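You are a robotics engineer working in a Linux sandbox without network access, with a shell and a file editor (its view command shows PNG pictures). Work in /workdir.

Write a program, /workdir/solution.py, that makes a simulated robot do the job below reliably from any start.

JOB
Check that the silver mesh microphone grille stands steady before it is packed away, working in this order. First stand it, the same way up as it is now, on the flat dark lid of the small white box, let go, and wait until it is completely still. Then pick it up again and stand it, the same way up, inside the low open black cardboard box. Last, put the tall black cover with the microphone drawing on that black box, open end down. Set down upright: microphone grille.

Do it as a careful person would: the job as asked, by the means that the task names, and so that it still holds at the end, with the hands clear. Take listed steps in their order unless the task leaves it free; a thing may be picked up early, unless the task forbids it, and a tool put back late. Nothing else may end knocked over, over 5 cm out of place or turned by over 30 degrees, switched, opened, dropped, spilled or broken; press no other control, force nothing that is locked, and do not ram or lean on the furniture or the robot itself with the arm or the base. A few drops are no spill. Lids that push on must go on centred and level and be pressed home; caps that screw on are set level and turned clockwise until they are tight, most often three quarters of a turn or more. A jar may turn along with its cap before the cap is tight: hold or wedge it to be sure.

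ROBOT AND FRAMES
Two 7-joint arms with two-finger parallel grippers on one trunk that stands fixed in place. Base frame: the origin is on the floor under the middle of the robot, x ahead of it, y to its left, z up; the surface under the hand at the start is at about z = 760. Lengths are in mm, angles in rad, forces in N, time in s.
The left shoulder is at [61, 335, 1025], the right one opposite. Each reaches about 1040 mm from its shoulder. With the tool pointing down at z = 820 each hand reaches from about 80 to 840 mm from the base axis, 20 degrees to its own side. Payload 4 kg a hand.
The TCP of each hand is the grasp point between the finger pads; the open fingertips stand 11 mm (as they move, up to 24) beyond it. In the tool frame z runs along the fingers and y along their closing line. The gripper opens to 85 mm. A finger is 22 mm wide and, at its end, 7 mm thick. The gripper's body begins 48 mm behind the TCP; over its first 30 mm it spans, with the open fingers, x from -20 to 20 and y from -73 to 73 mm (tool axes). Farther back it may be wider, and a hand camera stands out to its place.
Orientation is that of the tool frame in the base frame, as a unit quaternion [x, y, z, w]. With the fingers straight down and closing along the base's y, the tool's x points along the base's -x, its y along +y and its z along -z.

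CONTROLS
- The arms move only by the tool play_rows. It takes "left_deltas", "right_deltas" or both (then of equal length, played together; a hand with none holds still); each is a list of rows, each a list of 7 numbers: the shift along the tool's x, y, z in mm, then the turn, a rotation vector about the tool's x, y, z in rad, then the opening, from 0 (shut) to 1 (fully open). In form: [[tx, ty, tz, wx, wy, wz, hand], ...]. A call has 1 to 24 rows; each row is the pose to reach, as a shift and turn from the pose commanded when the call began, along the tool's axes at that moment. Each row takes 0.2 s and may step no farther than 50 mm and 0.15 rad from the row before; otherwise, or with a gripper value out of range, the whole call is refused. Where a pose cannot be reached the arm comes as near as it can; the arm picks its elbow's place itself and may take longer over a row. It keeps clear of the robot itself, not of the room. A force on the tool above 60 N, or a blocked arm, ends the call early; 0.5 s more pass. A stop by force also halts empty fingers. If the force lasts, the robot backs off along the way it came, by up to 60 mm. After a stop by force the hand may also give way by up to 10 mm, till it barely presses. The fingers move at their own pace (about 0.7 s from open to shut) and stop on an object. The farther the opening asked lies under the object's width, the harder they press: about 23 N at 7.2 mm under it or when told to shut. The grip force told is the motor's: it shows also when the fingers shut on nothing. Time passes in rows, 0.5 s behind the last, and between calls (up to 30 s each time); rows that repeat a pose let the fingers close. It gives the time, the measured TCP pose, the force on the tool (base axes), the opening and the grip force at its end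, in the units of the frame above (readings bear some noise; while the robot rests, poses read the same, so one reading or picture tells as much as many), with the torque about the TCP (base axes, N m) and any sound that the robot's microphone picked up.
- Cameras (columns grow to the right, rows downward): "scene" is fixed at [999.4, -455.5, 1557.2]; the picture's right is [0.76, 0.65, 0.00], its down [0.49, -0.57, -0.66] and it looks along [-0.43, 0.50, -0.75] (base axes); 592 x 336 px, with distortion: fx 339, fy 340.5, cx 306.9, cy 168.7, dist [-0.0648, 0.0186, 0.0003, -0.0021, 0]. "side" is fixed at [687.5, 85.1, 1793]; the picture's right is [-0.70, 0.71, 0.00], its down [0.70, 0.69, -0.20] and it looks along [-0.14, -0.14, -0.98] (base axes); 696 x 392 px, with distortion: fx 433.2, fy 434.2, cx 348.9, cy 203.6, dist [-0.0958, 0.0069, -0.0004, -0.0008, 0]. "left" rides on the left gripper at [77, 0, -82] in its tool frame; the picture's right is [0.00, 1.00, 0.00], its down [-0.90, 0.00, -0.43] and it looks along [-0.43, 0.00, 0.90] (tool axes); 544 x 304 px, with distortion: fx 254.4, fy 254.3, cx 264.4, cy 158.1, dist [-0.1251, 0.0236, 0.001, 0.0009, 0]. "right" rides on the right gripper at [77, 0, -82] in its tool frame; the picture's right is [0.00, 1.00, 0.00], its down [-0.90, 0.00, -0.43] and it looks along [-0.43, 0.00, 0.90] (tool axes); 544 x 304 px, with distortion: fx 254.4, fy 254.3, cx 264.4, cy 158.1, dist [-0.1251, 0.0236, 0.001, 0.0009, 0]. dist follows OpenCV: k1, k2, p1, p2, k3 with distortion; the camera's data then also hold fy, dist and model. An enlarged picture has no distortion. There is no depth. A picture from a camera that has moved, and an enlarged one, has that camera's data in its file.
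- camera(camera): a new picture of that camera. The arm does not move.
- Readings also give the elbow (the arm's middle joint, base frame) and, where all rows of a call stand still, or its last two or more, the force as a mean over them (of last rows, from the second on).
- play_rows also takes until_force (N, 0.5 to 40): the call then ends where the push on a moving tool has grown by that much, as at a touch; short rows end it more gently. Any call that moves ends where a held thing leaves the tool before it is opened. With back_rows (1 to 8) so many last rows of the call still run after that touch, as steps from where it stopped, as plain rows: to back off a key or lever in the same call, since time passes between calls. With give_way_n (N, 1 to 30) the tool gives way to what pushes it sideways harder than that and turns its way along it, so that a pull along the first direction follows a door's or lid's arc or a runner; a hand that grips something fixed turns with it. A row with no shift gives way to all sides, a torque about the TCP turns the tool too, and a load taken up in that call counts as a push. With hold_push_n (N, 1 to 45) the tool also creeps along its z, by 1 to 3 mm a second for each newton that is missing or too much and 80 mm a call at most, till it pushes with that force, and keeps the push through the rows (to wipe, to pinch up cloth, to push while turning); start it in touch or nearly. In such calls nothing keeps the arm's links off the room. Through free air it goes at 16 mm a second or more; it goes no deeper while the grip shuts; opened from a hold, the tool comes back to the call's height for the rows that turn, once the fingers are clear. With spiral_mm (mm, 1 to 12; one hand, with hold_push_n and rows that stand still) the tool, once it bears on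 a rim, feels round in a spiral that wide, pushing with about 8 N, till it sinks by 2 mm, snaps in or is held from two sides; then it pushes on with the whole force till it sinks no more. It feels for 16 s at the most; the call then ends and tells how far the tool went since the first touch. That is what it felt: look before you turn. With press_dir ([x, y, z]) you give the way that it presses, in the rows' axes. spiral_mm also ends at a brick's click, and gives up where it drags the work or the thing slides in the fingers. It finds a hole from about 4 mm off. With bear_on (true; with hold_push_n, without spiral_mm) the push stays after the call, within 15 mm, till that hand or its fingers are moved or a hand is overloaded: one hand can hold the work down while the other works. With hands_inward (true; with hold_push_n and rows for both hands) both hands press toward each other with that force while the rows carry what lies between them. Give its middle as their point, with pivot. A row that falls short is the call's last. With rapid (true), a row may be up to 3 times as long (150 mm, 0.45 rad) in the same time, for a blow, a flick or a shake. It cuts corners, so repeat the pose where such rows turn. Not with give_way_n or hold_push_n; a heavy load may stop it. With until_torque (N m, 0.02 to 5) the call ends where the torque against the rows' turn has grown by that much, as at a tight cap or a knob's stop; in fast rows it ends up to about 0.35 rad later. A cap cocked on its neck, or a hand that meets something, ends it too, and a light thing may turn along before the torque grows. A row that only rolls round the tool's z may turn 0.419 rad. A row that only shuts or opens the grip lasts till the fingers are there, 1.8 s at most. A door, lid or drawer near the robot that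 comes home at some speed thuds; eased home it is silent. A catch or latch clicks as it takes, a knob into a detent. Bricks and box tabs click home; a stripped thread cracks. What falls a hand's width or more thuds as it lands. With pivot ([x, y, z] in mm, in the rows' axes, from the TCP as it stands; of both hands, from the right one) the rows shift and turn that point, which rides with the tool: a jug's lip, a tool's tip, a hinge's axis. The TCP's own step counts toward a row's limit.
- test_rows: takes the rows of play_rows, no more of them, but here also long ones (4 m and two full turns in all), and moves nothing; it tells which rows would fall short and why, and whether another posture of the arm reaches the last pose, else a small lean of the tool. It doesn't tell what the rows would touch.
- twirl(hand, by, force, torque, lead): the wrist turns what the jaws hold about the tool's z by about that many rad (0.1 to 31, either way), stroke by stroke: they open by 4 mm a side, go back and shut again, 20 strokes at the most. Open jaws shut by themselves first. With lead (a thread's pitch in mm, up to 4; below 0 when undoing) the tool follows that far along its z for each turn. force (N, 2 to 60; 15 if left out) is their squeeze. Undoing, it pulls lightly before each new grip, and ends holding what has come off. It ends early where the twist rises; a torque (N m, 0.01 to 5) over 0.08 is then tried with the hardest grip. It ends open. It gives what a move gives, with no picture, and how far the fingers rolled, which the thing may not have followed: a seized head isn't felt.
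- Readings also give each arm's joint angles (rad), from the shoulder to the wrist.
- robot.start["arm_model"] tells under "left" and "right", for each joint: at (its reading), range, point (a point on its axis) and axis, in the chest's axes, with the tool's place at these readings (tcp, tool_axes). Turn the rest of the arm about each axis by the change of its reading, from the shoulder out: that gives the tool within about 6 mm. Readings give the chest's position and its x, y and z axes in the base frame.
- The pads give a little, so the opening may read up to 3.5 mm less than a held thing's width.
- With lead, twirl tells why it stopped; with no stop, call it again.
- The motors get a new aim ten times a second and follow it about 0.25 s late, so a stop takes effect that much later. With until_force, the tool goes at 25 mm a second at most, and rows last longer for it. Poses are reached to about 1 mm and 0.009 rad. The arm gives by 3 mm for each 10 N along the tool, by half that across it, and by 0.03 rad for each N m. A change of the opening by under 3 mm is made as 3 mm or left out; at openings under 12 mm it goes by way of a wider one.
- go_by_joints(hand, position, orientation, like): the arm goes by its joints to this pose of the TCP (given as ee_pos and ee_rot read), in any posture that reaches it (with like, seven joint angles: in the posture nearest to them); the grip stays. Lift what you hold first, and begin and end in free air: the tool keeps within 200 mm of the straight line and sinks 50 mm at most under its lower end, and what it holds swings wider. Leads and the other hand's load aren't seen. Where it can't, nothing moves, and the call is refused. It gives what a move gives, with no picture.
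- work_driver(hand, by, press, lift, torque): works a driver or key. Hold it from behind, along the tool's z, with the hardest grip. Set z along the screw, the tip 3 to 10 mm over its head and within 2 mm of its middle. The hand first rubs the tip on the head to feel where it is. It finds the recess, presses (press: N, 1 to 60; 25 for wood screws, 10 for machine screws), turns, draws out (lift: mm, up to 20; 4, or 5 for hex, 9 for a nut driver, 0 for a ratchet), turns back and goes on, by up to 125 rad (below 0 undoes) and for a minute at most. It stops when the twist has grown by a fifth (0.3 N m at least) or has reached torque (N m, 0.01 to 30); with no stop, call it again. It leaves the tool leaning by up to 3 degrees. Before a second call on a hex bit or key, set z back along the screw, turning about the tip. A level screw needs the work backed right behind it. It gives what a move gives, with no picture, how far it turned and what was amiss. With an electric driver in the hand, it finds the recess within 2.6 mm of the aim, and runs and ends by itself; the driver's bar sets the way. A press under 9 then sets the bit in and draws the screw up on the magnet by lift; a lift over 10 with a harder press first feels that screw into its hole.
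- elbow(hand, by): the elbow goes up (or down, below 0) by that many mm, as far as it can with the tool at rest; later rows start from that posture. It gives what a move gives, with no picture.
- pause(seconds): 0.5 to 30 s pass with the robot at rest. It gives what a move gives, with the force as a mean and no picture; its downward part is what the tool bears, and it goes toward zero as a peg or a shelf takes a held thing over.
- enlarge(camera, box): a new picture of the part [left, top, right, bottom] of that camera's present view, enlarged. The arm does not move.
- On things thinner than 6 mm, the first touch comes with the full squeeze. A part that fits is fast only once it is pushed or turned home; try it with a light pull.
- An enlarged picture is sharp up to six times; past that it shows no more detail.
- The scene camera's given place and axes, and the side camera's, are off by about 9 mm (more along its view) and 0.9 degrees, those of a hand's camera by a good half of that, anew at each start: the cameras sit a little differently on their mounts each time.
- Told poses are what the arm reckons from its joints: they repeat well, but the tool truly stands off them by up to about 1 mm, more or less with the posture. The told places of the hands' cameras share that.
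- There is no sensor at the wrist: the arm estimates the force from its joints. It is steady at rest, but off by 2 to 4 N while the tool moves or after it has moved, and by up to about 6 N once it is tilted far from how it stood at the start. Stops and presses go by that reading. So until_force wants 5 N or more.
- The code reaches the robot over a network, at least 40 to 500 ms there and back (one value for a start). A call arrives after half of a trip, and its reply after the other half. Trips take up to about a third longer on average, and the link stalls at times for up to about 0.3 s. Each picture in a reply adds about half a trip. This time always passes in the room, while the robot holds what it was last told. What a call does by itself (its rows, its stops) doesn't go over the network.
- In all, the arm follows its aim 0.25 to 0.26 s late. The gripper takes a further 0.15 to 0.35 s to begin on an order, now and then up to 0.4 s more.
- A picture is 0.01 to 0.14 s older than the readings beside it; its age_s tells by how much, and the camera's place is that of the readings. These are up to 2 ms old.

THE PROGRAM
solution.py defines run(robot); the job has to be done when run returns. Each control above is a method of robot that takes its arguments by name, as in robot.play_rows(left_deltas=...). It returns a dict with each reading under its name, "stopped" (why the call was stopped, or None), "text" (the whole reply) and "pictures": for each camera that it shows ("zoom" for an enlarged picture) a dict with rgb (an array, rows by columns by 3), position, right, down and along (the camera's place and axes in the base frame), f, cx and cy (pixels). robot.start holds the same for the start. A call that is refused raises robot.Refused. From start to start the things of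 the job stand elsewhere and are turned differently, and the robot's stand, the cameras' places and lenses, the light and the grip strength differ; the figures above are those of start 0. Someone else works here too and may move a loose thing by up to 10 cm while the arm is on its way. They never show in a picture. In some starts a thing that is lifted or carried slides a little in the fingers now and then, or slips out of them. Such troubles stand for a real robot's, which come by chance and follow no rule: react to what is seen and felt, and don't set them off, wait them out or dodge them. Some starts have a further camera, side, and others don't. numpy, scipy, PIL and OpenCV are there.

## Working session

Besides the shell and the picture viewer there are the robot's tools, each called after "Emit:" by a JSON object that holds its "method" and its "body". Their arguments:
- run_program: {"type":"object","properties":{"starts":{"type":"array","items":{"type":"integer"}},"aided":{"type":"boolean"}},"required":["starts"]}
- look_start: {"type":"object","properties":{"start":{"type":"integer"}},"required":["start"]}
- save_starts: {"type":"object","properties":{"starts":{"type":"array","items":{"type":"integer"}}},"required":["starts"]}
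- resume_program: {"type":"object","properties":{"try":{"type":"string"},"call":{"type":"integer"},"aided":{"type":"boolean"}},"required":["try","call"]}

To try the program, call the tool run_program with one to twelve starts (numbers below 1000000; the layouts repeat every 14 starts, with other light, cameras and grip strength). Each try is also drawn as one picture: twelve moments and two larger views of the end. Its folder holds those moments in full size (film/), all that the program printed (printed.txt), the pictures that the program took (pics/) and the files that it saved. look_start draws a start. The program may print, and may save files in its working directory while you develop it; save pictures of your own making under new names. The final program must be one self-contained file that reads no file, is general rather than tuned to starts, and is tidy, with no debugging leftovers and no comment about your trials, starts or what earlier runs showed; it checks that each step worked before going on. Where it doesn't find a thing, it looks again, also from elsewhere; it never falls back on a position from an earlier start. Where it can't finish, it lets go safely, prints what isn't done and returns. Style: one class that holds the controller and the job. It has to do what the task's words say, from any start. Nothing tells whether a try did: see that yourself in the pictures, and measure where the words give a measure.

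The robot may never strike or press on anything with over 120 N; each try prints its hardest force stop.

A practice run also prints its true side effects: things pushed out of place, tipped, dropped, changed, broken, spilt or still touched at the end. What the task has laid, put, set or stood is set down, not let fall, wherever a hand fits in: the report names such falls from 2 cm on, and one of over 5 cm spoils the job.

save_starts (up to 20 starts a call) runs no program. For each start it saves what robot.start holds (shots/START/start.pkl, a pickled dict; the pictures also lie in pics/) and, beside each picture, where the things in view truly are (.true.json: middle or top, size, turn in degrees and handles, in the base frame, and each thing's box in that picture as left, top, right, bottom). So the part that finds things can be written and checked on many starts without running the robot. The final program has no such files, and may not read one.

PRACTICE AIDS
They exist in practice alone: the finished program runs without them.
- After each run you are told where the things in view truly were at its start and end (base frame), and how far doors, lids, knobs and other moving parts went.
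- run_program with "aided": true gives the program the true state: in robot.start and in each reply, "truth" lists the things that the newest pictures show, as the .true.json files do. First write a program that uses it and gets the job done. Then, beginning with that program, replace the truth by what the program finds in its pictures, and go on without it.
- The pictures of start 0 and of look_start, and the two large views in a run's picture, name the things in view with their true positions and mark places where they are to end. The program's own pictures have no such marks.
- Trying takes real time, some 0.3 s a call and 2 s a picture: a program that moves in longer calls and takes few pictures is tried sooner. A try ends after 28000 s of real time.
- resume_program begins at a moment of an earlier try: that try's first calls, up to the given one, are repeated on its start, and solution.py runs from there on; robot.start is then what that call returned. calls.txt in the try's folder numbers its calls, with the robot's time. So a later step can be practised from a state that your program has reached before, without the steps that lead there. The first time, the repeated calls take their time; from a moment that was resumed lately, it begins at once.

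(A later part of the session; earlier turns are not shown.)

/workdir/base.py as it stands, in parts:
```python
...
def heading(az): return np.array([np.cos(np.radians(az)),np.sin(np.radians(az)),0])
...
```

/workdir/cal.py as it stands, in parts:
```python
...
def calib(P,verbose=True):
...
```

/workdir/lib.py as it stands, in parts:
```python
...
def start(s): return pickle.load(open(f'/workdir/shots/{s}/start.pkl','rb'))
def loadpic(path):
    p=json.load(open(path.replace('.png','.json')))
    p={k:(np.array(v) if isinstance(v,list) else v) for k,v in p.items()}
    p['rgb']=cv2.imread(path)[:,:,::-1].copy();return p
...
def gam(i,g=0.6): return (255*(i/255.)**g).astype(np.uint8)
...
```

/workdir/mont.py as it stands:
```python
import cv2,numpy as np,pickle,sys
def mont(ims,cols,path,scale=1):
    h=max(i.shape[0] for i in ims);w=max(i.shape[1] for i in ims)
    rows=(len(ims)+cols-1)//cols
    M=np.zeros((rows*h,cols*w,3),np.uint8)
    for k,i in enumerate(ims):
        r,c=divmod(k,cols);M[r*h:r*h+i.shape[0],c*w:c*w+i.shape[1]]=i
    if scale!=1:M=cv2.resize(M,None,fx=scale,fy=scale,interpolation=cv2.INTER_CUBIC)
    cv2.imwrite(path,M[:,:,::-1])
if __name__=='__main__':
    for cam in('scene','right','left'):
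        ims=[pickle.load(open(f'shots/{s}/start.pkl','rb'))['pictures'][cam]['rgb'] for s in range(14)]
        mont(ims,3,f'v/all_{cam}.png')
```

```bash
cd /workdir; cat runs/008_start2/log.txt | cut -c1-190
```

```text
grip 67.5 t 83.1 70.1 7.3 [-0.5, 1.1, 2.1] None
# shut tcp [460.1 -83.1 871.3] 70.1 7.3
    microphone box lid [496.0, -96.0, 823.0] 71.0 0 [760.0, 886.0]
l 85.0 [460. -83. 981.] e [ 0.1 -0.3  0.6] 0.2  F [0.7, -0.4, -0.7] w 70.1 q [ 0.4  0.7 -1.   2.  -1.3 -1.1  1. ] el 1362 
# up tcp [460.3 -83.4 981.4] 70.1 7.3
    microphone box lid [497.0, -96.0, 933.0] 71.0 0 [870.0, 996.0]
l 88.6 [708.  58. 980.] e [ 0.1 -1.4  0.1] 0.3  F [-0.7, 0.2, -0.9] w 70.1 q [-0.3  0.8 -0.7  1.5 -0.6  0.4  1.5] el 1309 
# peek tcp [708.2  56.7 980.1] 70.1 7.0
    microphone box lid [727.0, 22.0, 933.0] 30.0 0 [869.0, 996.0]
    microphone box [893.0, 5.0, 785.0] -115.0 0 [760.0, 810.0]
l 90.4 [757.  68. 980.] e [ 0.   1.  -0.5] 0.4  F [-0.8, -0.1, 0.3] w 70.1 q [ 0.   0.7 -0.4  1.6 -0.9 -0.1  1.2] el 1350 
l 91.9 [858.  21. 941.] e [-0.5 -1.2 -0.3] 0.4  F [-0.8, 0.3, -0.3] w 70.1 q [ 0.4  0.9  0.1  1.2 -1.1  0.1  1.1] el 1281 
# hover tcp [857.4  20.2 940.8] 70.1 7.8
    microphone box lid [893.0, 4.0, 893.0] 65.0 0 [829.0, 956.0]
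    microphone box [893.0, 5.0, 785.0] -115.0 0 [760.0, 810.0]
l 93.8 [845.  14. 930.] e [0.6 0.9 1.4] 0.3  F [0.2, 0.5, -1.2] w 70.1 q [ 0.2  0.9 -0.3  1.3 -1.  -0.2  1.3] el 1273 
# [-2.5, -2.5, 6] tcp [845.2  14.5 931.2] 70.1 7.4
    microphone box lid [885.0, 0.0, 886.0] 65.0 6 [816.0, 955.0]
    microphone box [893.0, 5.0, 785.0] -115.0 0 [760.0, 810.0]
l 95.5 [845.  14. 921.] e [ 0.1  1.  -0.6] 0.3  F [0.3, 1.2, -0.2] w 70.1 q [ 0.2  1.  -0.4  1.3 -0.9 -0.2  1.3] el 1266 
# [-2.5, -2.5, -3] tcp [844.7  14.6 920.2] 70.1 7.1
    microphone box lid [884.0, 0.0, 874.0] 65.0 6 [805.0, 944.0]
    microphone box [893.0, 5.0, 785.0] -115.0 0 [760.0, 810.0]
l 97.9 [850.  16. 921.] e [-0.1  0.2  0.1] 0.6  F [-0.1, 1.4, -0.2] w 70.1 q [ 0.2  1.  -0.3  1.3 -1.  -0.2  1.3] el 1268 
# [1.5, 1.5, -3] tcp [849.8  15.7 920.9] 70.1 7.1
    microphone box lid [889.0, 2.0, 875.0] 65.0 6 [806.0, 943.0]
    microphone box [894.0, 6.0, 785.0] -115.0 0 [760.0, 810.0]
l 100.4 [859.  22. 917.] e [ 0.8 -0.3  0.3] 0.5  F [-0.7, 1.3, -0.4] w 70.1 q [ 0.3  1.  -0.   1.2 -1.2  0.   1.3] el 1269 
# [1, 1, -4] tcp [859.5  21.4 917.1] 70.1 7.2
    microphone box lid [895.0, 5.0, 869.0] 65.0 1 [805.0, 933.0]
    microphone box [895.0, 6.0, 785.0] -115.0 0 [760.0, 810.0]
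l 102.4 [857.  21. 896.] e [-0.1  0.4 -0.2] 0.4  F [0.4, -0.7, -0.7] w 70.1 q [ 0.2  1.  -0.2  1.2 -1.1 -0.1  1.3] el 1255 
# [0, 0, -25] tcp [857.3  21.6 895.6] 70.1 7.6
    microphone box lid [892.0, 4.0, 847.0] 65.0 0 [784.0, 911.0]
    microphone box [894.0, 5.0, 785.0] -115.0 0 [760.0, 810.0]
l 104.7 [857.  21. 871.] e [ 0.2 -0.1  4.4] 0.3  F [-1.4, 1.3, 4.4] w 70.1 q [ 0.2  1.1 -0.4  1.2 -1.  -0.1  1.3] el 1236 
# [0, 0, -50] tcp [857.6  21.1 875.2] 70.1 7.1
    microphone box lid [893.0, 4.0, 827.0] 65.0 0 [764.0, 890.0]
    microphone box [893.0, 4.0, 785.0] -115.0 0 [760.0, 810.0]
grip 85 t 106.2 85.2 0.0 [0.3, 0.7, 0.5] None
l 107.6 [812.  42. 940.] e [ 0.5  0.3 -0.2] 0.2  F [0.6, 0.2, -0.3] w 85.2 q [ 0.1  0.9 -0.4  1.4 -1.1 -0.1  1.3] el 1302 
# end tcp [812.4  42.5 940.3] 85.2 0.0
    microphone box lid [893.0, 4.0, 827.0] 65.0 0 [764.0, 890.0]
    microphone box [893.0, 4.0, 785.0] -115.0 0 [760.0, 810.0]
```

View /workdir/runs/008_start2/film.png

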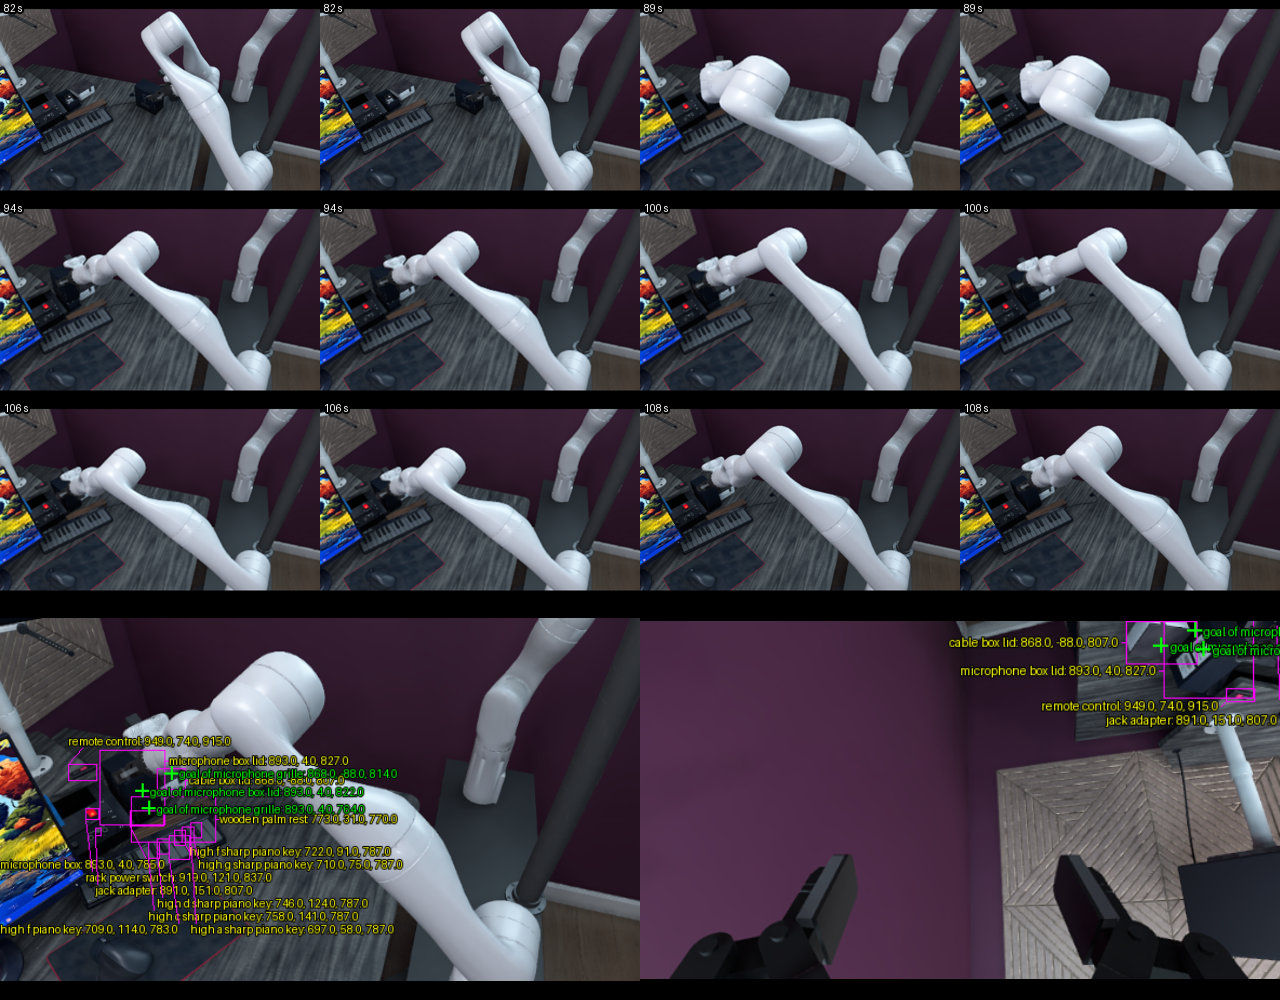

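```bash
cd /workdir; python -c "
from lib import *
ims=[]
for r in ('006_start2','006_start8'):
    for f in sorted(glob.glob(f'runs/{r}/pics/*left.png'))[:6]: ims.append(gam(loadpic(f)['rgb']))
mont(ims,3,'v/a.png')
"
```

```text
(no output)
```

View /workdir/v/a.png

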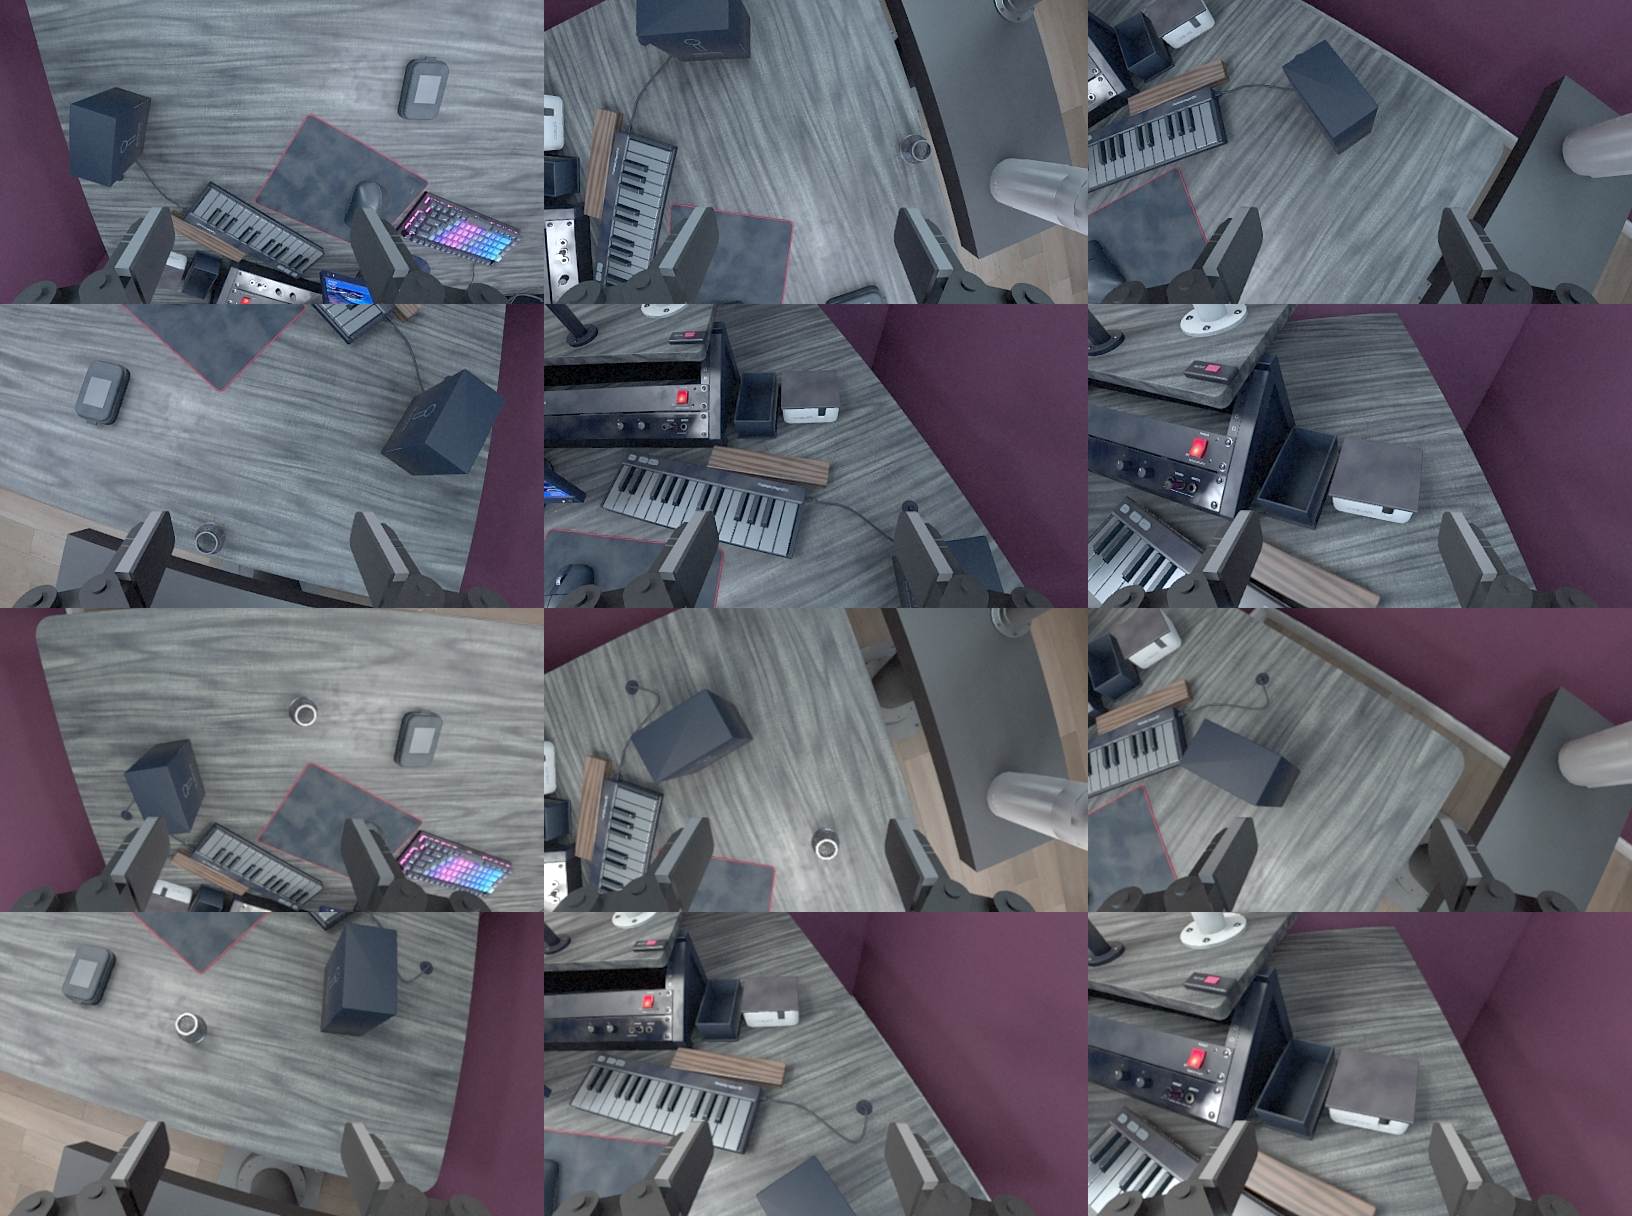

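```bash
cd /workdir; python -c "
from lib import *
ims=[]
for n in '018_zoom 023_left 026_zoom 028_left 032_zoom 036_left 042_zoom 049_zoom 055_zoom 060_zoom 063_left 072_zoom'.split():
    i=gam(loadpic(f'runs/006_start2/pics/{n}.png')['rgb']);print(i.shape);ims.append(cv2.resize(i,(544,304),interpolation=cv2.INTER_AREA))
mont(ims,3,'v/a.png')
"
```

```text
(307, 544, 3)
(304, 544, 3)
(307, 544, 3)
(304, 544, 3)
(307, 544, 3)
(304, 544, 3)
(307, 544, 3)
(307, 544, 3)
(307, 544, 3)
(307, 544, 3)
(304, 544, 3)
(307, 544, 3)
```

View /workdir/v/a.png

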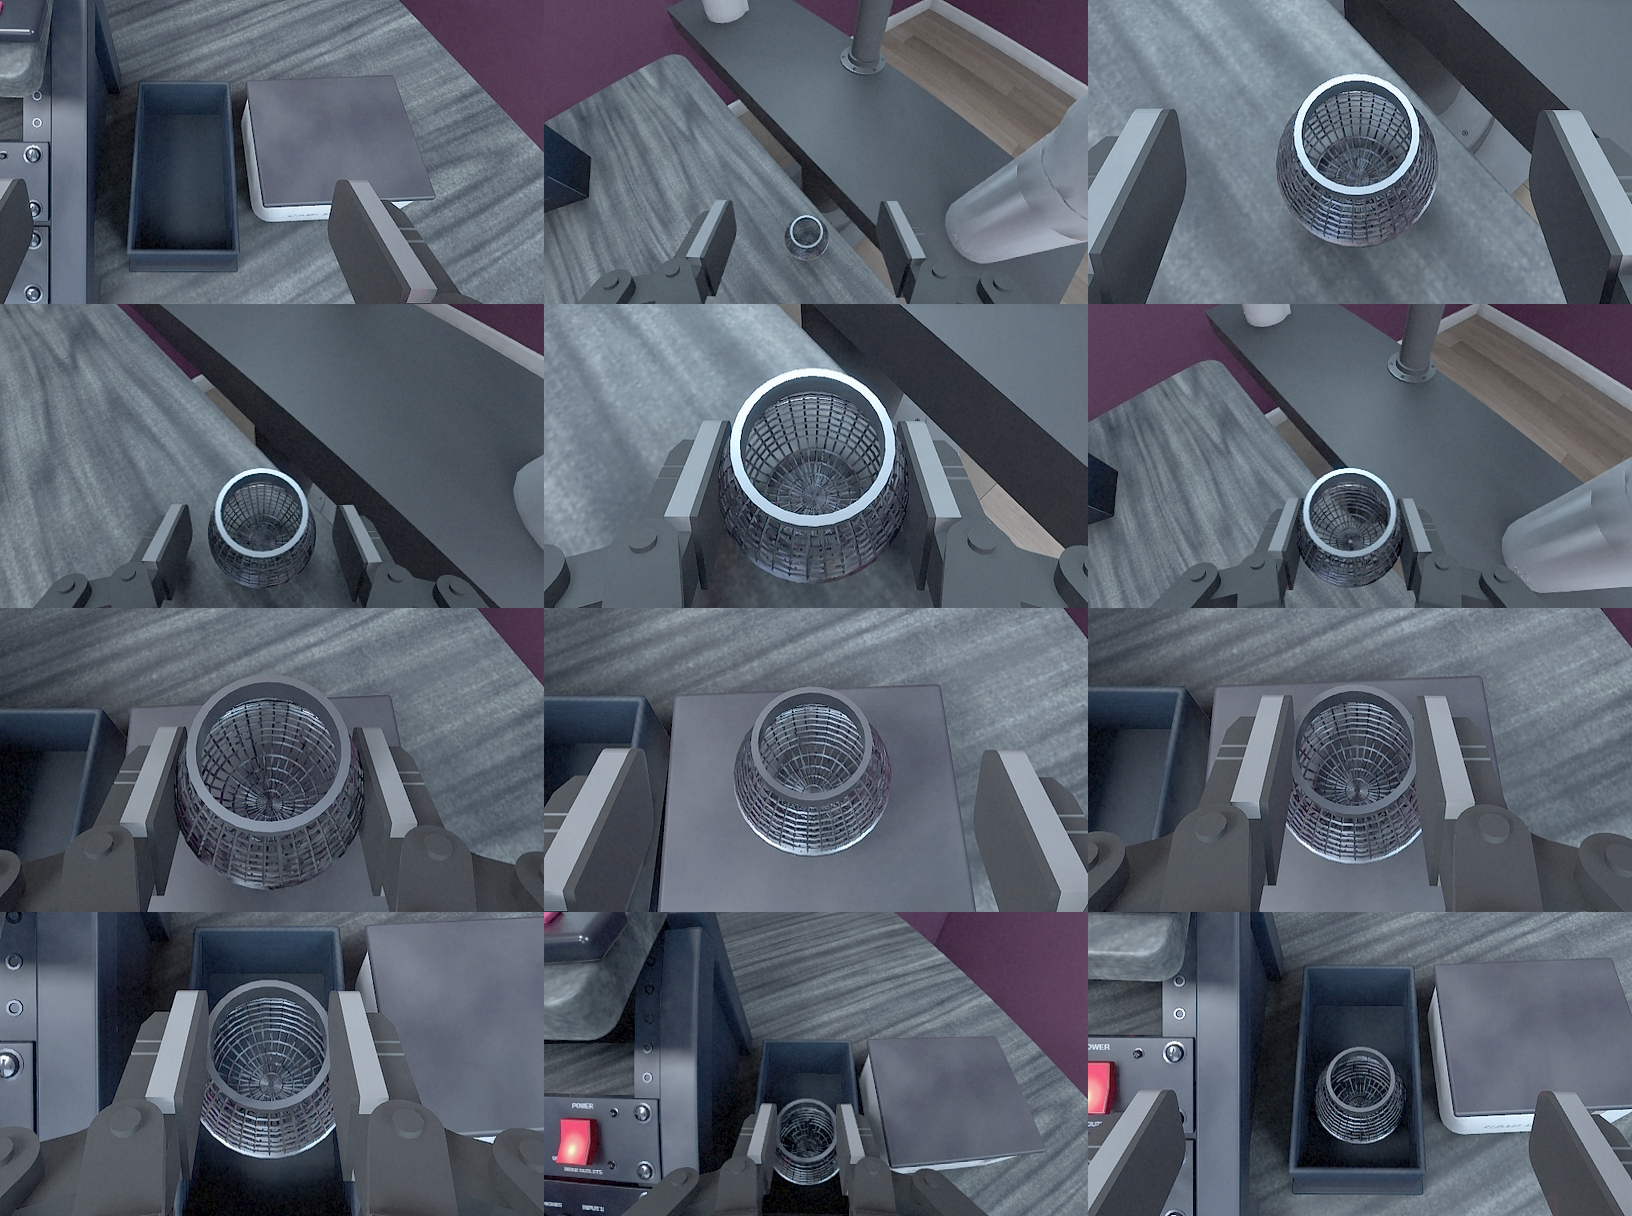

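```bash
cd /workdir; python -c "
from lib import *
s=start(0);print({k:(v if k!='rgb' else v.shape) for k,v in s['pictures']['left'].items()})
print(open('runs/006_start2/pics/026_zoom.json').read())
for k in range(14):
    T={}
    for f in glob.glob(f'shots/{k}/pics/*.true.json')+glob.glob(f'shots/{k}/*.true.json'):
        d=json.load(open(f))
        for t in (d if isinstance(d,list) else d.get('things',[])):
            if 'centre' in t:T[t['name']]=t
    S=np.array([61,335,1025.])
    c=T['microphone box lid'];a0=(c['yaw']+90+180)%180-180
    o=[]
    for a in (a0,a0+180):
        h=np.array([np.cos(np.radians(a)),np.sin(np.radians(a)),0]);w=np.array(c['centre'][:2]+[1048])-292*h
        o.append((a,w.round()[:2].tolist(),round(np.linalg.norm(w-S))))
    print(k,T.get('microphone grille',{}).get('centre'),c['centre'][:2],T.get('microphone box',{}).get('centre'),o)
print(sorted(T))
"

```

```text
{'position': array([ 361.4,  139.2, 1207.1]), 'right': array([-0.0013,  1.    , -0.0013]), 'down': array([0.9019, 0.0017, 0.432 ]), 'along': array([ 4.320e-01, -6.000e-04, -9.019e-01]), 'f': 254.4, 'cx': 264.4, 'cy': 158.1, 'fy': 254.3, 'dist': array([-0.1251,  0.0236,  0.001 ,  0.0009,  0.    ]), 'model': 'radial', 'age_s': 0.036, 'rgb': (304, 544, 3)}
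{"position": [279.1, 231.7, 968.2], "right": [-0.7646, 0.6445, -0.0018], "down": [0.5616, 0.6649, -0.4924], "along": [-0.3162, -0.3775, -0.8704], "f": 612.1, "cx": 274.9, "cy": 6.9, "age_s": 0.04}
0 [462.0, 9.0, 787.0] [480.0, -93.0] [893.0, 5.0, 785.0] [(-23.0, [211.0, 21.0], 349), (157.0, [749.0, -207.0], 876)]
1 [332.0, 6.0, 787.0] [488.0, -244.0] [893.0, -45.0, 785.0] [(-112.0, [597.0, 27.0], 619), (68.0, [379.0, -515.0], 907)]
2 [247.0, 193.0, 787.0] [496.0, -96.0] [893.0, 5.0, 785.0] [(-19.0, [220.0, -1.0], 372), (161.0, [772.0, -191.0], 885)]
3 [526.0, 42.0, 787.0] [483.0, -177.0] [893.0, 5.0, 785.0] [(-106.0, [563.0, 104.0], 554), (74.0, [403.0, -458.0], 863)]
4 [356.0, 57.0, 787.0] [543.0, -155.0] [943.0, -45.0, 785.0] [(-24.0, [276.0, -36.0], 430), (156.0, [810.0, -274.0], 965)]
5 [298.0, 124.0, 787.0] [474.0, -152.0] [893.0, 5.0, 785.0] [(-105.0, [550.0, 130.0], 530), (75.0, [398.0, -434.0], 840)]
6 [333.0, -107.0, 787.0] [471.0, -168.0] [893.0, -45.0, 785.0] [(-12.0, [185.0, -107.0], 460), (168.0, [757.0, -229.0], 896)]
7 [483.0, 86.0, 787.0] [478.0, -66.0] [893.0, 5.0, 785.0] [(-62.0, [341.0, 192.0], 315), (118.0, [615.0, -324.0], 861)]
8 [427.0, 273.0, 787.0] [550.0, 43.0] [943.0, 55.0, 785.0] [(-171.0, [838.0, 89.0], 816), (9.0, [262.0, -3.0], 393)]
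9 [411.0, 166.0, 787.0] [473.0, -135.0] [893.0, 5.0, 785.0] [(-118.0, [610.0, 123.0], 589), (62.0, [336.0, -393.0], 778)]
10 [384.0, 81.0, 787.0] [485.0, -84.0] [893.0, -45.0, 785.0] [(-98.0, [526.0, 205.0], 483), (82.0, [444.0, -373.0], 806)]
11 [416.0, 24.0, 787.0] [515.0, -15.0] [893.0, 5.0, 785.0] [(-109.0, [610.0, 261.0], 554), (71.0, [420.0, -291.0], 722)]
12 [351.0, 171.0, 787.0] [482.0, -70.0] [893.0, 55.0, 785.0] [(-131.0, [674.0, 150.0], 640), (49.0, [290.0, -290.0], 667)]
13 [285.0, -6.0, 787.0] [478.0, -126.0] [893.0, -45.0, 785.0] [(-91.0, [483.0, 166.0], 455), (89.0, [473.0, -418.0], 859)]
['cable box lid', 'earphone case', 'earphone case lid', 'high a piano key', 'high b piano key', 'high e piano key', 'high f piano key', 'high g piano key', 'microphone box', 'microphone box lid', 'microphone grille', 'mouse pad', 'music keyboard cord', 'sticky note', 'top c piano key']
```

```bash
cd /workdir; python -c "
from lib import *
ims=[]
for n in '077_left 079_left 081_left 088_left 091_left 092_zoom 095_left 102_left 107_left'.split():
    i=gam(loadpic(f'runs/006_start2/pics/{n}.png')['rgb']);ims.append(cv2.resize(i,(544,304),interpolation=cv2.INTER_AREA))
for f in sorted(glob.glob('runs/008_start2/pics/*left.png'))[-3:]: ims.append(gam(loadpic(f)['rgb']))
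mont(ims,3,'v/a.png')
"
```

```text
(no output)
```

View /workdir/v/a.png

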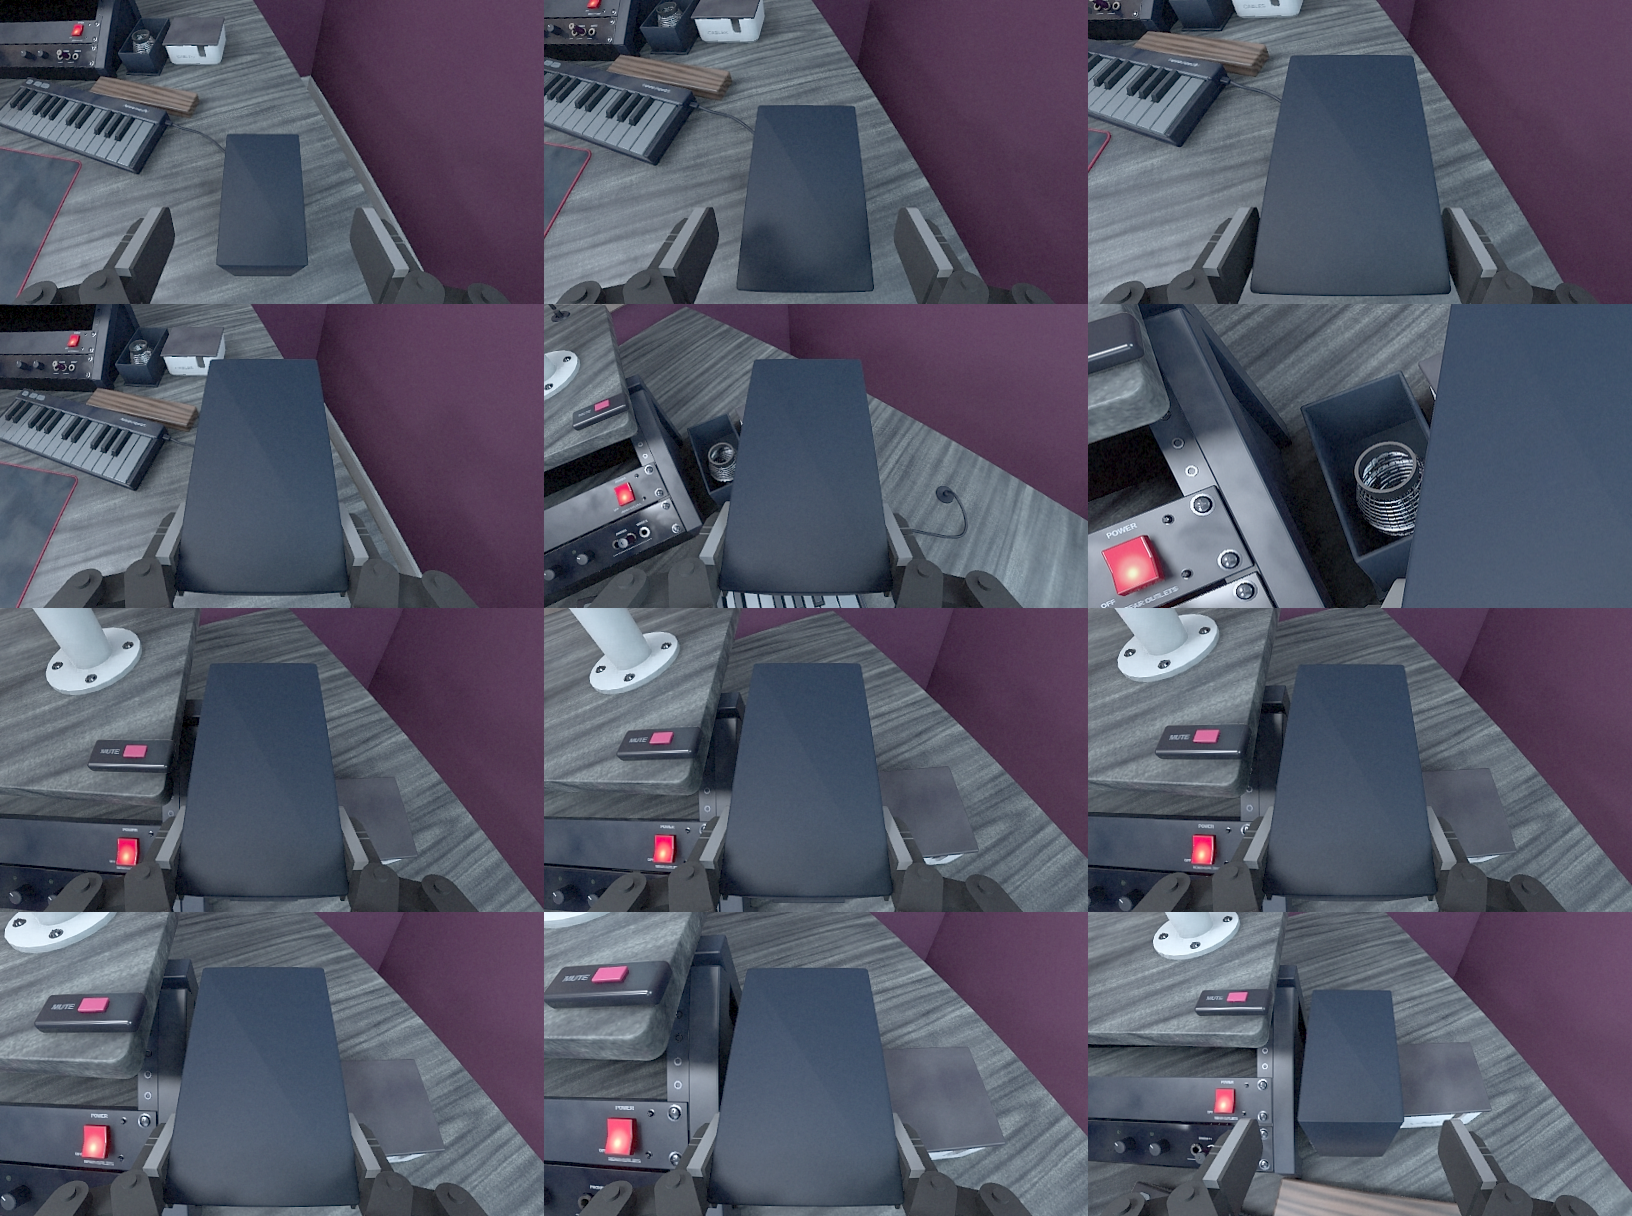

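```bash
cd /workdir; mkdir -p src; cat > src/a_geometry.py <<'EOF'
"""Stand a microphone grille on a white box, then in its black box, and cover that box.

The left hand does the work and its camera does all the seeing: things are found by fitting
the edges of their known shapes to the pictures.  Lengths are in mm, angles in degrees.
"""
from itertools import combinations, product
from types import SimpleNamespace

import cv2
import numpy as np
from scipy.optimize import least_squares
from scipy.spatial.transform import Rotation

UP = np.array([0.0, 0.0, 1.0])
DESK = 760.0


# ---------------------------------------------------------------- poses (4 x 4, base frame)

def pose(position=(0, 0, 0), turn=(0, 0, 0)):
    """Pose(s) from a position and a rotation vector in degrees."""
    position, turn = np.broadcast_arrays(np.asarray(position, float), np.asarray(turn, float))
    result = np.tile(np.eye(4), position.shape[:-1] + (1, 1))
    result[..., :3, :3] = Rotation.from_rotvec(np.radians(turn)).as_matrix()
    result[..., :3, 3] = position
    return result


def level(position, heading):
    """An upright pose whose x axis has that compass heading."""
    return pose(position, np.multiply.outer(heading, UP))


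def aimed(position, heading, tilt):
    """A tool pose, camera on top, with the fingers tilted from straight down toward a heading."""
    return level(position, heading) @ pose(turn=(0, -tilt, 0)) @ pose(turn=(180, 0, 0))


def shifted(start, shift):
    return pose(shift) @ start


def inverse(p):
    return np.linalg.inv(p)


def place(p):
    return p[..., :3, 3]


def apply(p, points):
    return np.asarray(points, float) @ p[:3, :3].T + place(p)


def heading_of(p):
    return np.degrees(np.arctan2(p[1, 0], p[0, 0]))


def lean_of(p):
    return np.degrees(np.arccos(np.clip(p[2, 2], -1, 1)))


def apart(a, b):
    return np.linalg.norm(place(a) - place(b))


def turn_between(a, b):
    return np.degrees(Rotation.from_matrix(a[:3, :3].T @ b[:3, :3]).as_rotvec())
EOF
cat > src/b_shapes.py <<'EOF'


# ---------------------------------------------------------------- shapes
# A shape is a set of short edge pieces, each with the direction from which it can be seen.
# Its origin is the middle of its foot, and x runs along its longer side.

ALONG_PIECE = np.linspace(0.1, 0.9, 5)


def line(a, b, facing, pieces):
    a, b = np.array(a, float), np.array(b, float)
    return [(a + np.outer((i + ALONG_PIECE) / pieces, b - a), facing) for i in range(pieces)]


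def sides(length, width):
    """(first corner, second corner, outward direction) for the four sides of a rectangle."""
    corners = np.array([(1, -1, 0), (1, 1, 0), (-1, 1, 0), (-1, -1, 0)]) * (length / 2, width / 2, 0)
    outward = np.array([(1, 0, 0), (0, 1, 0), (-1, 0, 0), (0, -1, 0)])
    return zip(corners, np.roll(corners, -1, 0), outward)


def rectangle(length, width, height, out=0, up=1):
    return [piece for a, b, n in sides(length, width)
            for piece in line(a + height * UP, b + height * UP, out * n + up * UP, 3)]


def uprights(length, width, low, high):
    return [piece for a, b, n in sides(length, width) for corner in (a, b)
            for piece in line(corner + low * UP, corner + high * UP, n, 2)]


def circle(radius, height, out=0, up=1):
    angles = (np.arange(12)[:, None] + ALONG_PIECE) * np.pi / 6
    spokes = np.stack([np.cos(angles), np.sin(angles), 0 * angles], -1)
    return [(radius * s + height * UP, out * s[2] + up * UP) for s in spokes]


def shape(name, size, pieces):
    points, facing = (np.array(part, np.float32) for part in zip(*pieces))
    return SimpleNamespace(name=name, size=np.array(size, float), points=points, facing=facing)


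GRILLE = shape('grille', (48, 48, 55),
               circle(16.1, 55) + circle(14, 55) + circle(14, 48, -1, -0.2)
               + circle(16.1, 48, 1, -0.2) + circle(24, 24, 1, 0.3))
WHITE_BOX = shape('white box', (102, 87, 51), rectangle(102, 87, 51))
BLACK_BOX = shape('black box', (112, 62, 50), rectangle(112, 62, 50) + rectangle(106, 56, 50))
COVER = shape('cover', (120, 70, 126),
              rectangle(120, 70, 126) + rectangle(120, 70, 0, 1, -0.1) + uprights(120, 70, 0, 126))
EOF
cat > src/c_vision.py <<'EOF'


# ---------------------------------------------------------------- seeing

def make_view(picture, tool, opening):
    """A picture without distortion, in log colours, with the fingers blanked out."""
    colours = np.log(picture['rgb'].astype(np.float32) + 12)
    lens = np.array([[picture['f'], 0, picture['cx']],
                     [0, picture.get('fy', picture['f']), picture['cy']], [0, 0, 1]])
    if 'dist' in picture:
        taken, margin = lens, np.array([48, 28])
        lens = taken + np.pad(margin[:, None], ((0, 1), (2, 0)))
        size = tuple(int(n) for n in colours.shape[1::-1] + 2 * margin)
        maps = cv2.initUndistortRectifyMap(taken, np.array(picture['dist']), None, lens, size, cv2.CV_32FC1)
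        colours = sample(colours, np.dstack(maps))
    camera = pose(picture['position'])
    camera[:3, :3] = np.column_stack([picture['right'], picture['down'], picture['along']])
    view = SimpleNamespace(colours=colours, lens=lens, told=camera, camera=camera, blurred={})
    reach = 11 + 13 * np.sqrt(1 - min(opening / 85, 1))
    for side in (-1, 1):
        pad = [(x, side * (opening / 2 + y), z) for x in (-13, 13) for y in (-2, 11) for z in (reach + 3, -20)]
        link = [(x, side * y, z) for x in (-22, 22)
                for y, z in ((opening / 2 + 22, reach - 32), (opening / 2, reach - 40), (75, -55), (opening / 4, -55))]
        blank(view, apply(tool, pad))
        blank(view, apply(tool, link))
    return view


def blank(view, points):
    """Leaves out of a view whatever the hull of these points hides."""
    hull = cv2.convexHull(np.clip(project(view, points), -2e4, 2e4).astype(np.int32))
    hidden = cv2.fillConvexPoly(np.zeros(view.colours.shape[:2], np.uint8), hull, 1)
    view.colours[hidden > 0] = np.nan


def project(view, points):
    matrix = (view.lens @ inverse(view.camera)[:3]).astype(np.float32)
    seen = np.asarray(points, np.float32) @ matrix[:, :3].T + matrix[:, 3]
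    return seen[..., :2] / np.maximum(seen[..., 2:], 1)


def sample(image, pixels):
    """The colours at these pixels; NaN outside the picture."""
    grid = pixels.reshape(len(pixels), -1, 2).astype(np.float32)
    colours = cv2.remap(image, grid, None, cv2.INTER_LINEAR, borderValue=(np.nan,) * 3)
    return colours.reshape(pixels.shape[:-1] + (3,))


def contrast(thing, poses, view, blur):
    """How clear (0 to 1) each edge piece is for each pose, NaN where it cannot be seen."""
    poses = poses.astype(np.float32)
    scale = view.lens[0, 0] / np.linalg.norm(place(poses).mean(0) + thing.size[2] * UP - place(view.camera))
    gap = np.sqrt(2) ** round(2 * np.log2(max(blur * scale, 0.7)))
    if gap not in view.blurred:
        valid = np.isfinite(view.colours).astype(np.float32)
        total, weight = (cv2.GaussianBlur(a, (0, 0), 0.7 * gap) for a in (np.nan_to_num(view.colours), valid))
        view.blurred[gap] = total / np.where(valid > 0, weight, np.nan)
    turns = poses[:, :3, :3].transpose(0, 2, 1)
    points = (thing.points.reshape(-1, 3) @ turns + place(poses)[:, None]).reshape((-1,) + thing.points.shape)
    pixels = project(view, points)
    along = np.gradient(pixels, axis=2)
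    across = along[..., ::-1] * np.float32([gap, -gap]) / (np.linalg.norm(along, axis=-1, keepdims=True) + 1e-6)
    steps = sample(view.blurred[gap], pixels + across) - sample(view.blurred[gap], pixels - across)
    step = steps.mean(2)
    strength = np.linalg.norm(step, axis=-1)
    clarity = strength / (strength + np.linalg.norm(steps - step[:, :, None], axis=-1).mean(2) + 0.1)
    shows = np.sum((thing.facing @ turns) * (place(view.camera) - points[:, :, 2]), -1) > 0
    return np.where(shows, clarity, np.nan)


def merit(thing, poses, views, blur):
    """How much clearer than chance the thing's edges show in the views, for each pose."""
    parts = np.array_split(poses, 1 + len(poses) // 2000)
    return sum(np.concatenate([np.nansum(contrast(thing, part, view, blur) - 0.3, 1) for part in parts])
               for view in views)


def refine(thing, guess, views, freedom, blur=0.5):
    """The pose near a guess that fits best; freedom is the spread of (x, y, z, three turns)
    in the thing's own axes, about the middle of its top."""
    random = np.random.default_rng(0)
    top = pose(thing.size[2] * UP)
    moved = lambda change: guess @ top @ pose(change[..., :3], change[..., 3:]) @ inverse(top)
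    best, spread = np.zeros(6), np.array(freedom, float)
    count = 40 * np.count_nonzero(spread)
    coarse = max(spread[:3].max() / 2, blur)
    for size in np.r_[np.geomspace(coarse, blur, 7), blur, blur]:
        changes = best + random.normal(size=(count, 6)) * spread
        changes[0] = best
        elite = changes[np.argsort(-merit(thing, moved(changes), views, size))[:count // 10]]
        best, spread = elite.mean(0), 0.45 * spread + 0.55 * elite.std(0)
    return moved(best)


def candidates(thing, views, centre, reach, count):
    """The most promising upright poses within reach (x, y) of a centre, best first."""
    round_thing = thing.size[0] == thing.size[1]
    step = 3 if round_thing else 6
    grid = np.array(list(product(np.arange(-reach[0], reach[0] + 1, step), np.arange(-reach[1], reach[1] + 1, step),
                                 [0] if round_thing else range(-90, 90, 10))))
    poses = level(centre + grid * (1, 1, 0), grid[:, 2])
    scores = merit(thing, poses, views, step * 0.55)
    found = []
    for _ in range(count):
        best = poses[np.argmax(scores)]
        scores[np.linalg.norm(place(poses) - place(best), axis=1) < 2.5 * step] = -np.inf
        found.append(refine(thing, best, views, (step / 2, step / 2, 0, 0, 0, 0 if round_thing else 5)))
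    found = np.array(found)
    return found[np.argsort(-merit(thing, found, views, 0.5))]
EOF
cat > dv.py <<'EOF'
import glob,json,time,pickle
exec(''.join(open(f'/workdir/src/{n}.py').read() for n in('a_geometry','b_shapes','c_vision')))
import lib,cal
from mont import mont
np.set_printoptions(precision=2,suppress=True,linewidth=170)
MOUNT=pose((77,0,-82));a=np.radians(25.5);MOUNT[:3,:3]=np.array([[0,1,0],[-np.cos(a),0,-np.sin(a)],[-np.sin(a),0,np.cos(a)]]).T
def lv(path,opening=85):
    p=lib.loadpic(path);c=pose(p['position']);c[:3,:3]=np.column_stack([p['right'],p['down'],p['along']])
    return make_view(p,c@inverse(MOUNT),opening)
def truth(k):
    T={}
    for f in glob.glob(f'shots/{k}/pics/*.true.json')+glob.glob(f'shots/{k}/*.true.json'):
        d=json.load(open(f))
        for t in (d if isinstance(d,list) else d.get('things',[])):
            if 'centre' in t:T[t['name']]=t
    return T
NAMES={'grille':'microphone grille','cover':'microphone box lid','white box':'cable box lid','black box':'microphone box'}
def draw(view,items=(),scale=1):
    i=lib.gam(np.clip(np.nan_to_num(np.exp(view.colours)-12,nan=255),0,255).astype(np.uint8))
    i=cv2.resize(i,None,fx=scale,fy=scale,interpolation=cv2.INTER_CUBIC)
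    for th,p in items:
        c=contrast(th,p[None],view,.5)[0];px=(project(view,apply(p,th.points))+.5)*scale-.5
        for s,v in zip(px,c):
            if np.isfinite(v):
                for u in s:cv2.circle(i,(int(u[0]*16),int(u[1]*16)),12,(0,255,0) if v>.45 else (255,255,0) if v>.3 else (255,0,0),-1,cv2.LINE_AA,4)
    return i
EOF
cat > t1.py <<'EOF'
from dv import *
for r,k in (('006_start2',2),('006_start8',8),('006_start1',1),('006_start4',4)):
    f=sorted(glob.glob(f'runs/{r}/pics/*left.png'))[:7];x=cal.calib([lib.loadpic(a) for a in f],False)
    V=[lv(a) for a in f]
    for v in V:v.camera=v.told@pose(x[:3],np.degrees(x[3:]))
    T=truth(k);print(r,x[:3],np.degrees(x[3:]))
    for th,vs,c,re in((GRILLE,V[:4],(420,30,760),(260,380)),(COVER,V[:4],(450,0,760),(220,380)),(WHITE_BOX,V[4:5],(880,0,760),(180,280)),(BLACK_BOX,V[4:5],(880,0,760),(180,280))):
        t=time.time();C=candidates(th,vs,np.array(c),re,8);m=merit(th,C,vs,.5);tr=T.get(NAMES[th.name],{'centre':[0,0],'yaw':0})
        print('  ',th.name,round(time.time()-t,1),[(np.round(place(p)[:2]-tr['centre'][:2],1).tolist(),round((heading_of(p)-tr['yaw']+45)%90-45),round(float(s),1)) for p,s in zip(C[:4],m)])
EOF
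python t1.py
```

```text
006_start2 [ 1.38 -2.48  0.37] [-0.63  0.11 -0.22]
   grille 7.6 [([0.5, 0.3], -7, 30.8), ([434.3, -120.4], -7, 22.6), ([427.4, -115.2], -7, 19.7), ([428.5, -138.8], -7, 17.1)]
   cover 18.1 [([1.0, 0.9], -1, 33.0), ([0.8, 0.5], 0, 30.1), ([-31.5, -14.6], -1, 12.9), ([6.8, 18.2], -1, 6.6)]
   white box 0.9 [([-68.6, 310.0], -14, 3.5), ([157.6, 209.3], -2, 3.4), ([30.8, 108.8], -1, 3.2), ([-14.6, 114.3], 5, 3.1)]
   black box 1.6 [([-0.3, 0.9], 1, 9.2), ([9.5, 158.8], 0, 6.4), ([125.6, 128.4], -1, 6.1), ([-34.7, -186.4], 25, 5.6)]
006_start8 [ 5.   -0.2  -4.51] [ 0.73  0.3  -0.39]
   grille 7.2 [([0.4, -0.0], 18, 57.1), ([0.3, -0.0], 18, 57.1), ([-6.9, -12.5], 18, 17.0), ([243.0, -161.0], 18, 15.2)]
   cover 17.1 [([-0.6, 0.4], 0, 34.3), ([-0.7, 0.4], 0, 34.3), ([-21.7, -28.3], 0, 14.5), ([26.9, -20.0], -1, 9.0)]
   white box 0.9 [([-118.0, 235.4], -14, 3.6), ([-73.1, 307.7], -14, 3.4), ([-84.7, -80.7], 25, 2.9), ([-18.2, 117.7], 8, 2.8)]
   black box 1.6 [([-1.0, 1.5], 0, 9.2), ([-84.4, 208.6], -12, 7.3), ([-74.9, 224.6], -11, 7.3), ([-28.6, 14.6], 0, 6.0)]
006_start1 [ 3.82  2.12 -0.32] [-0.22  0.11  0.54]
   grille 7.3 [([-0.9, 0.6], 17, 53.8), ([346.2, 22.7], 17, 23.6), ([341.8, -57.6], 17, 22.2), ([342.3, 25.8], 17, 21.2)]
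   cover 17.1 [([-0.3, 1.6], 0, 20.0), ([23.1, -5.9], 1, 7.6), ([-10.4, 33.1], -3, 4.7), ([0.7, 16.0], -37, 3.6)]
   white box 0.9 [([-155.0, 188.0], -14, 4.5), ([16.4, 105.3], 1, 4.0), ([-9.9, 121.1], 5, 3.5), ([106.7, -69.7], 23, 3.4)]
   black box 1.6 [([-3.8, 1.8], 0, 9.9), ([-33.5, 12.0], 1, 6.4), ([-11.6, 122.5], 1, 6.2), ([-38.8, -179.4], 25, 6.1)]
006_start4 [ 2.07  3.12 11.28] [-0.59 -0.22  0.12]
   grille 7.1 [([1.2, 0.4], -25, 65.3), ([1.2, 0.4], -25, 65.3), ([297.4, -25.6], -25, 13.4), ([129.2, 281.5], -25, 12.9)]
   cover 17.6 [([-1.5, 1.1], 1, 20.8), ([-34.1, -11.6], 1, 9.2), ([3.6, -26.6], 0, 2.4), ([-240.1, 229.3], 39, 0.3)]
   white box 0.9 [([-178.5, 154.2], -13, 4.2), ([-125.3, 232.1], -14, 3.9), ([19.6, 101.2], 4, 3.6), ([29.7, 106.8], -3, 3.5)]
   black box 1.6 [([-2.1, -0.6], 0, 8.0), ([-212.7, 47.6], -10, 7.6), ([-87.1, 210.0], -13, 6.7), ([1.1, 143.8], 0, 6.7)]
```

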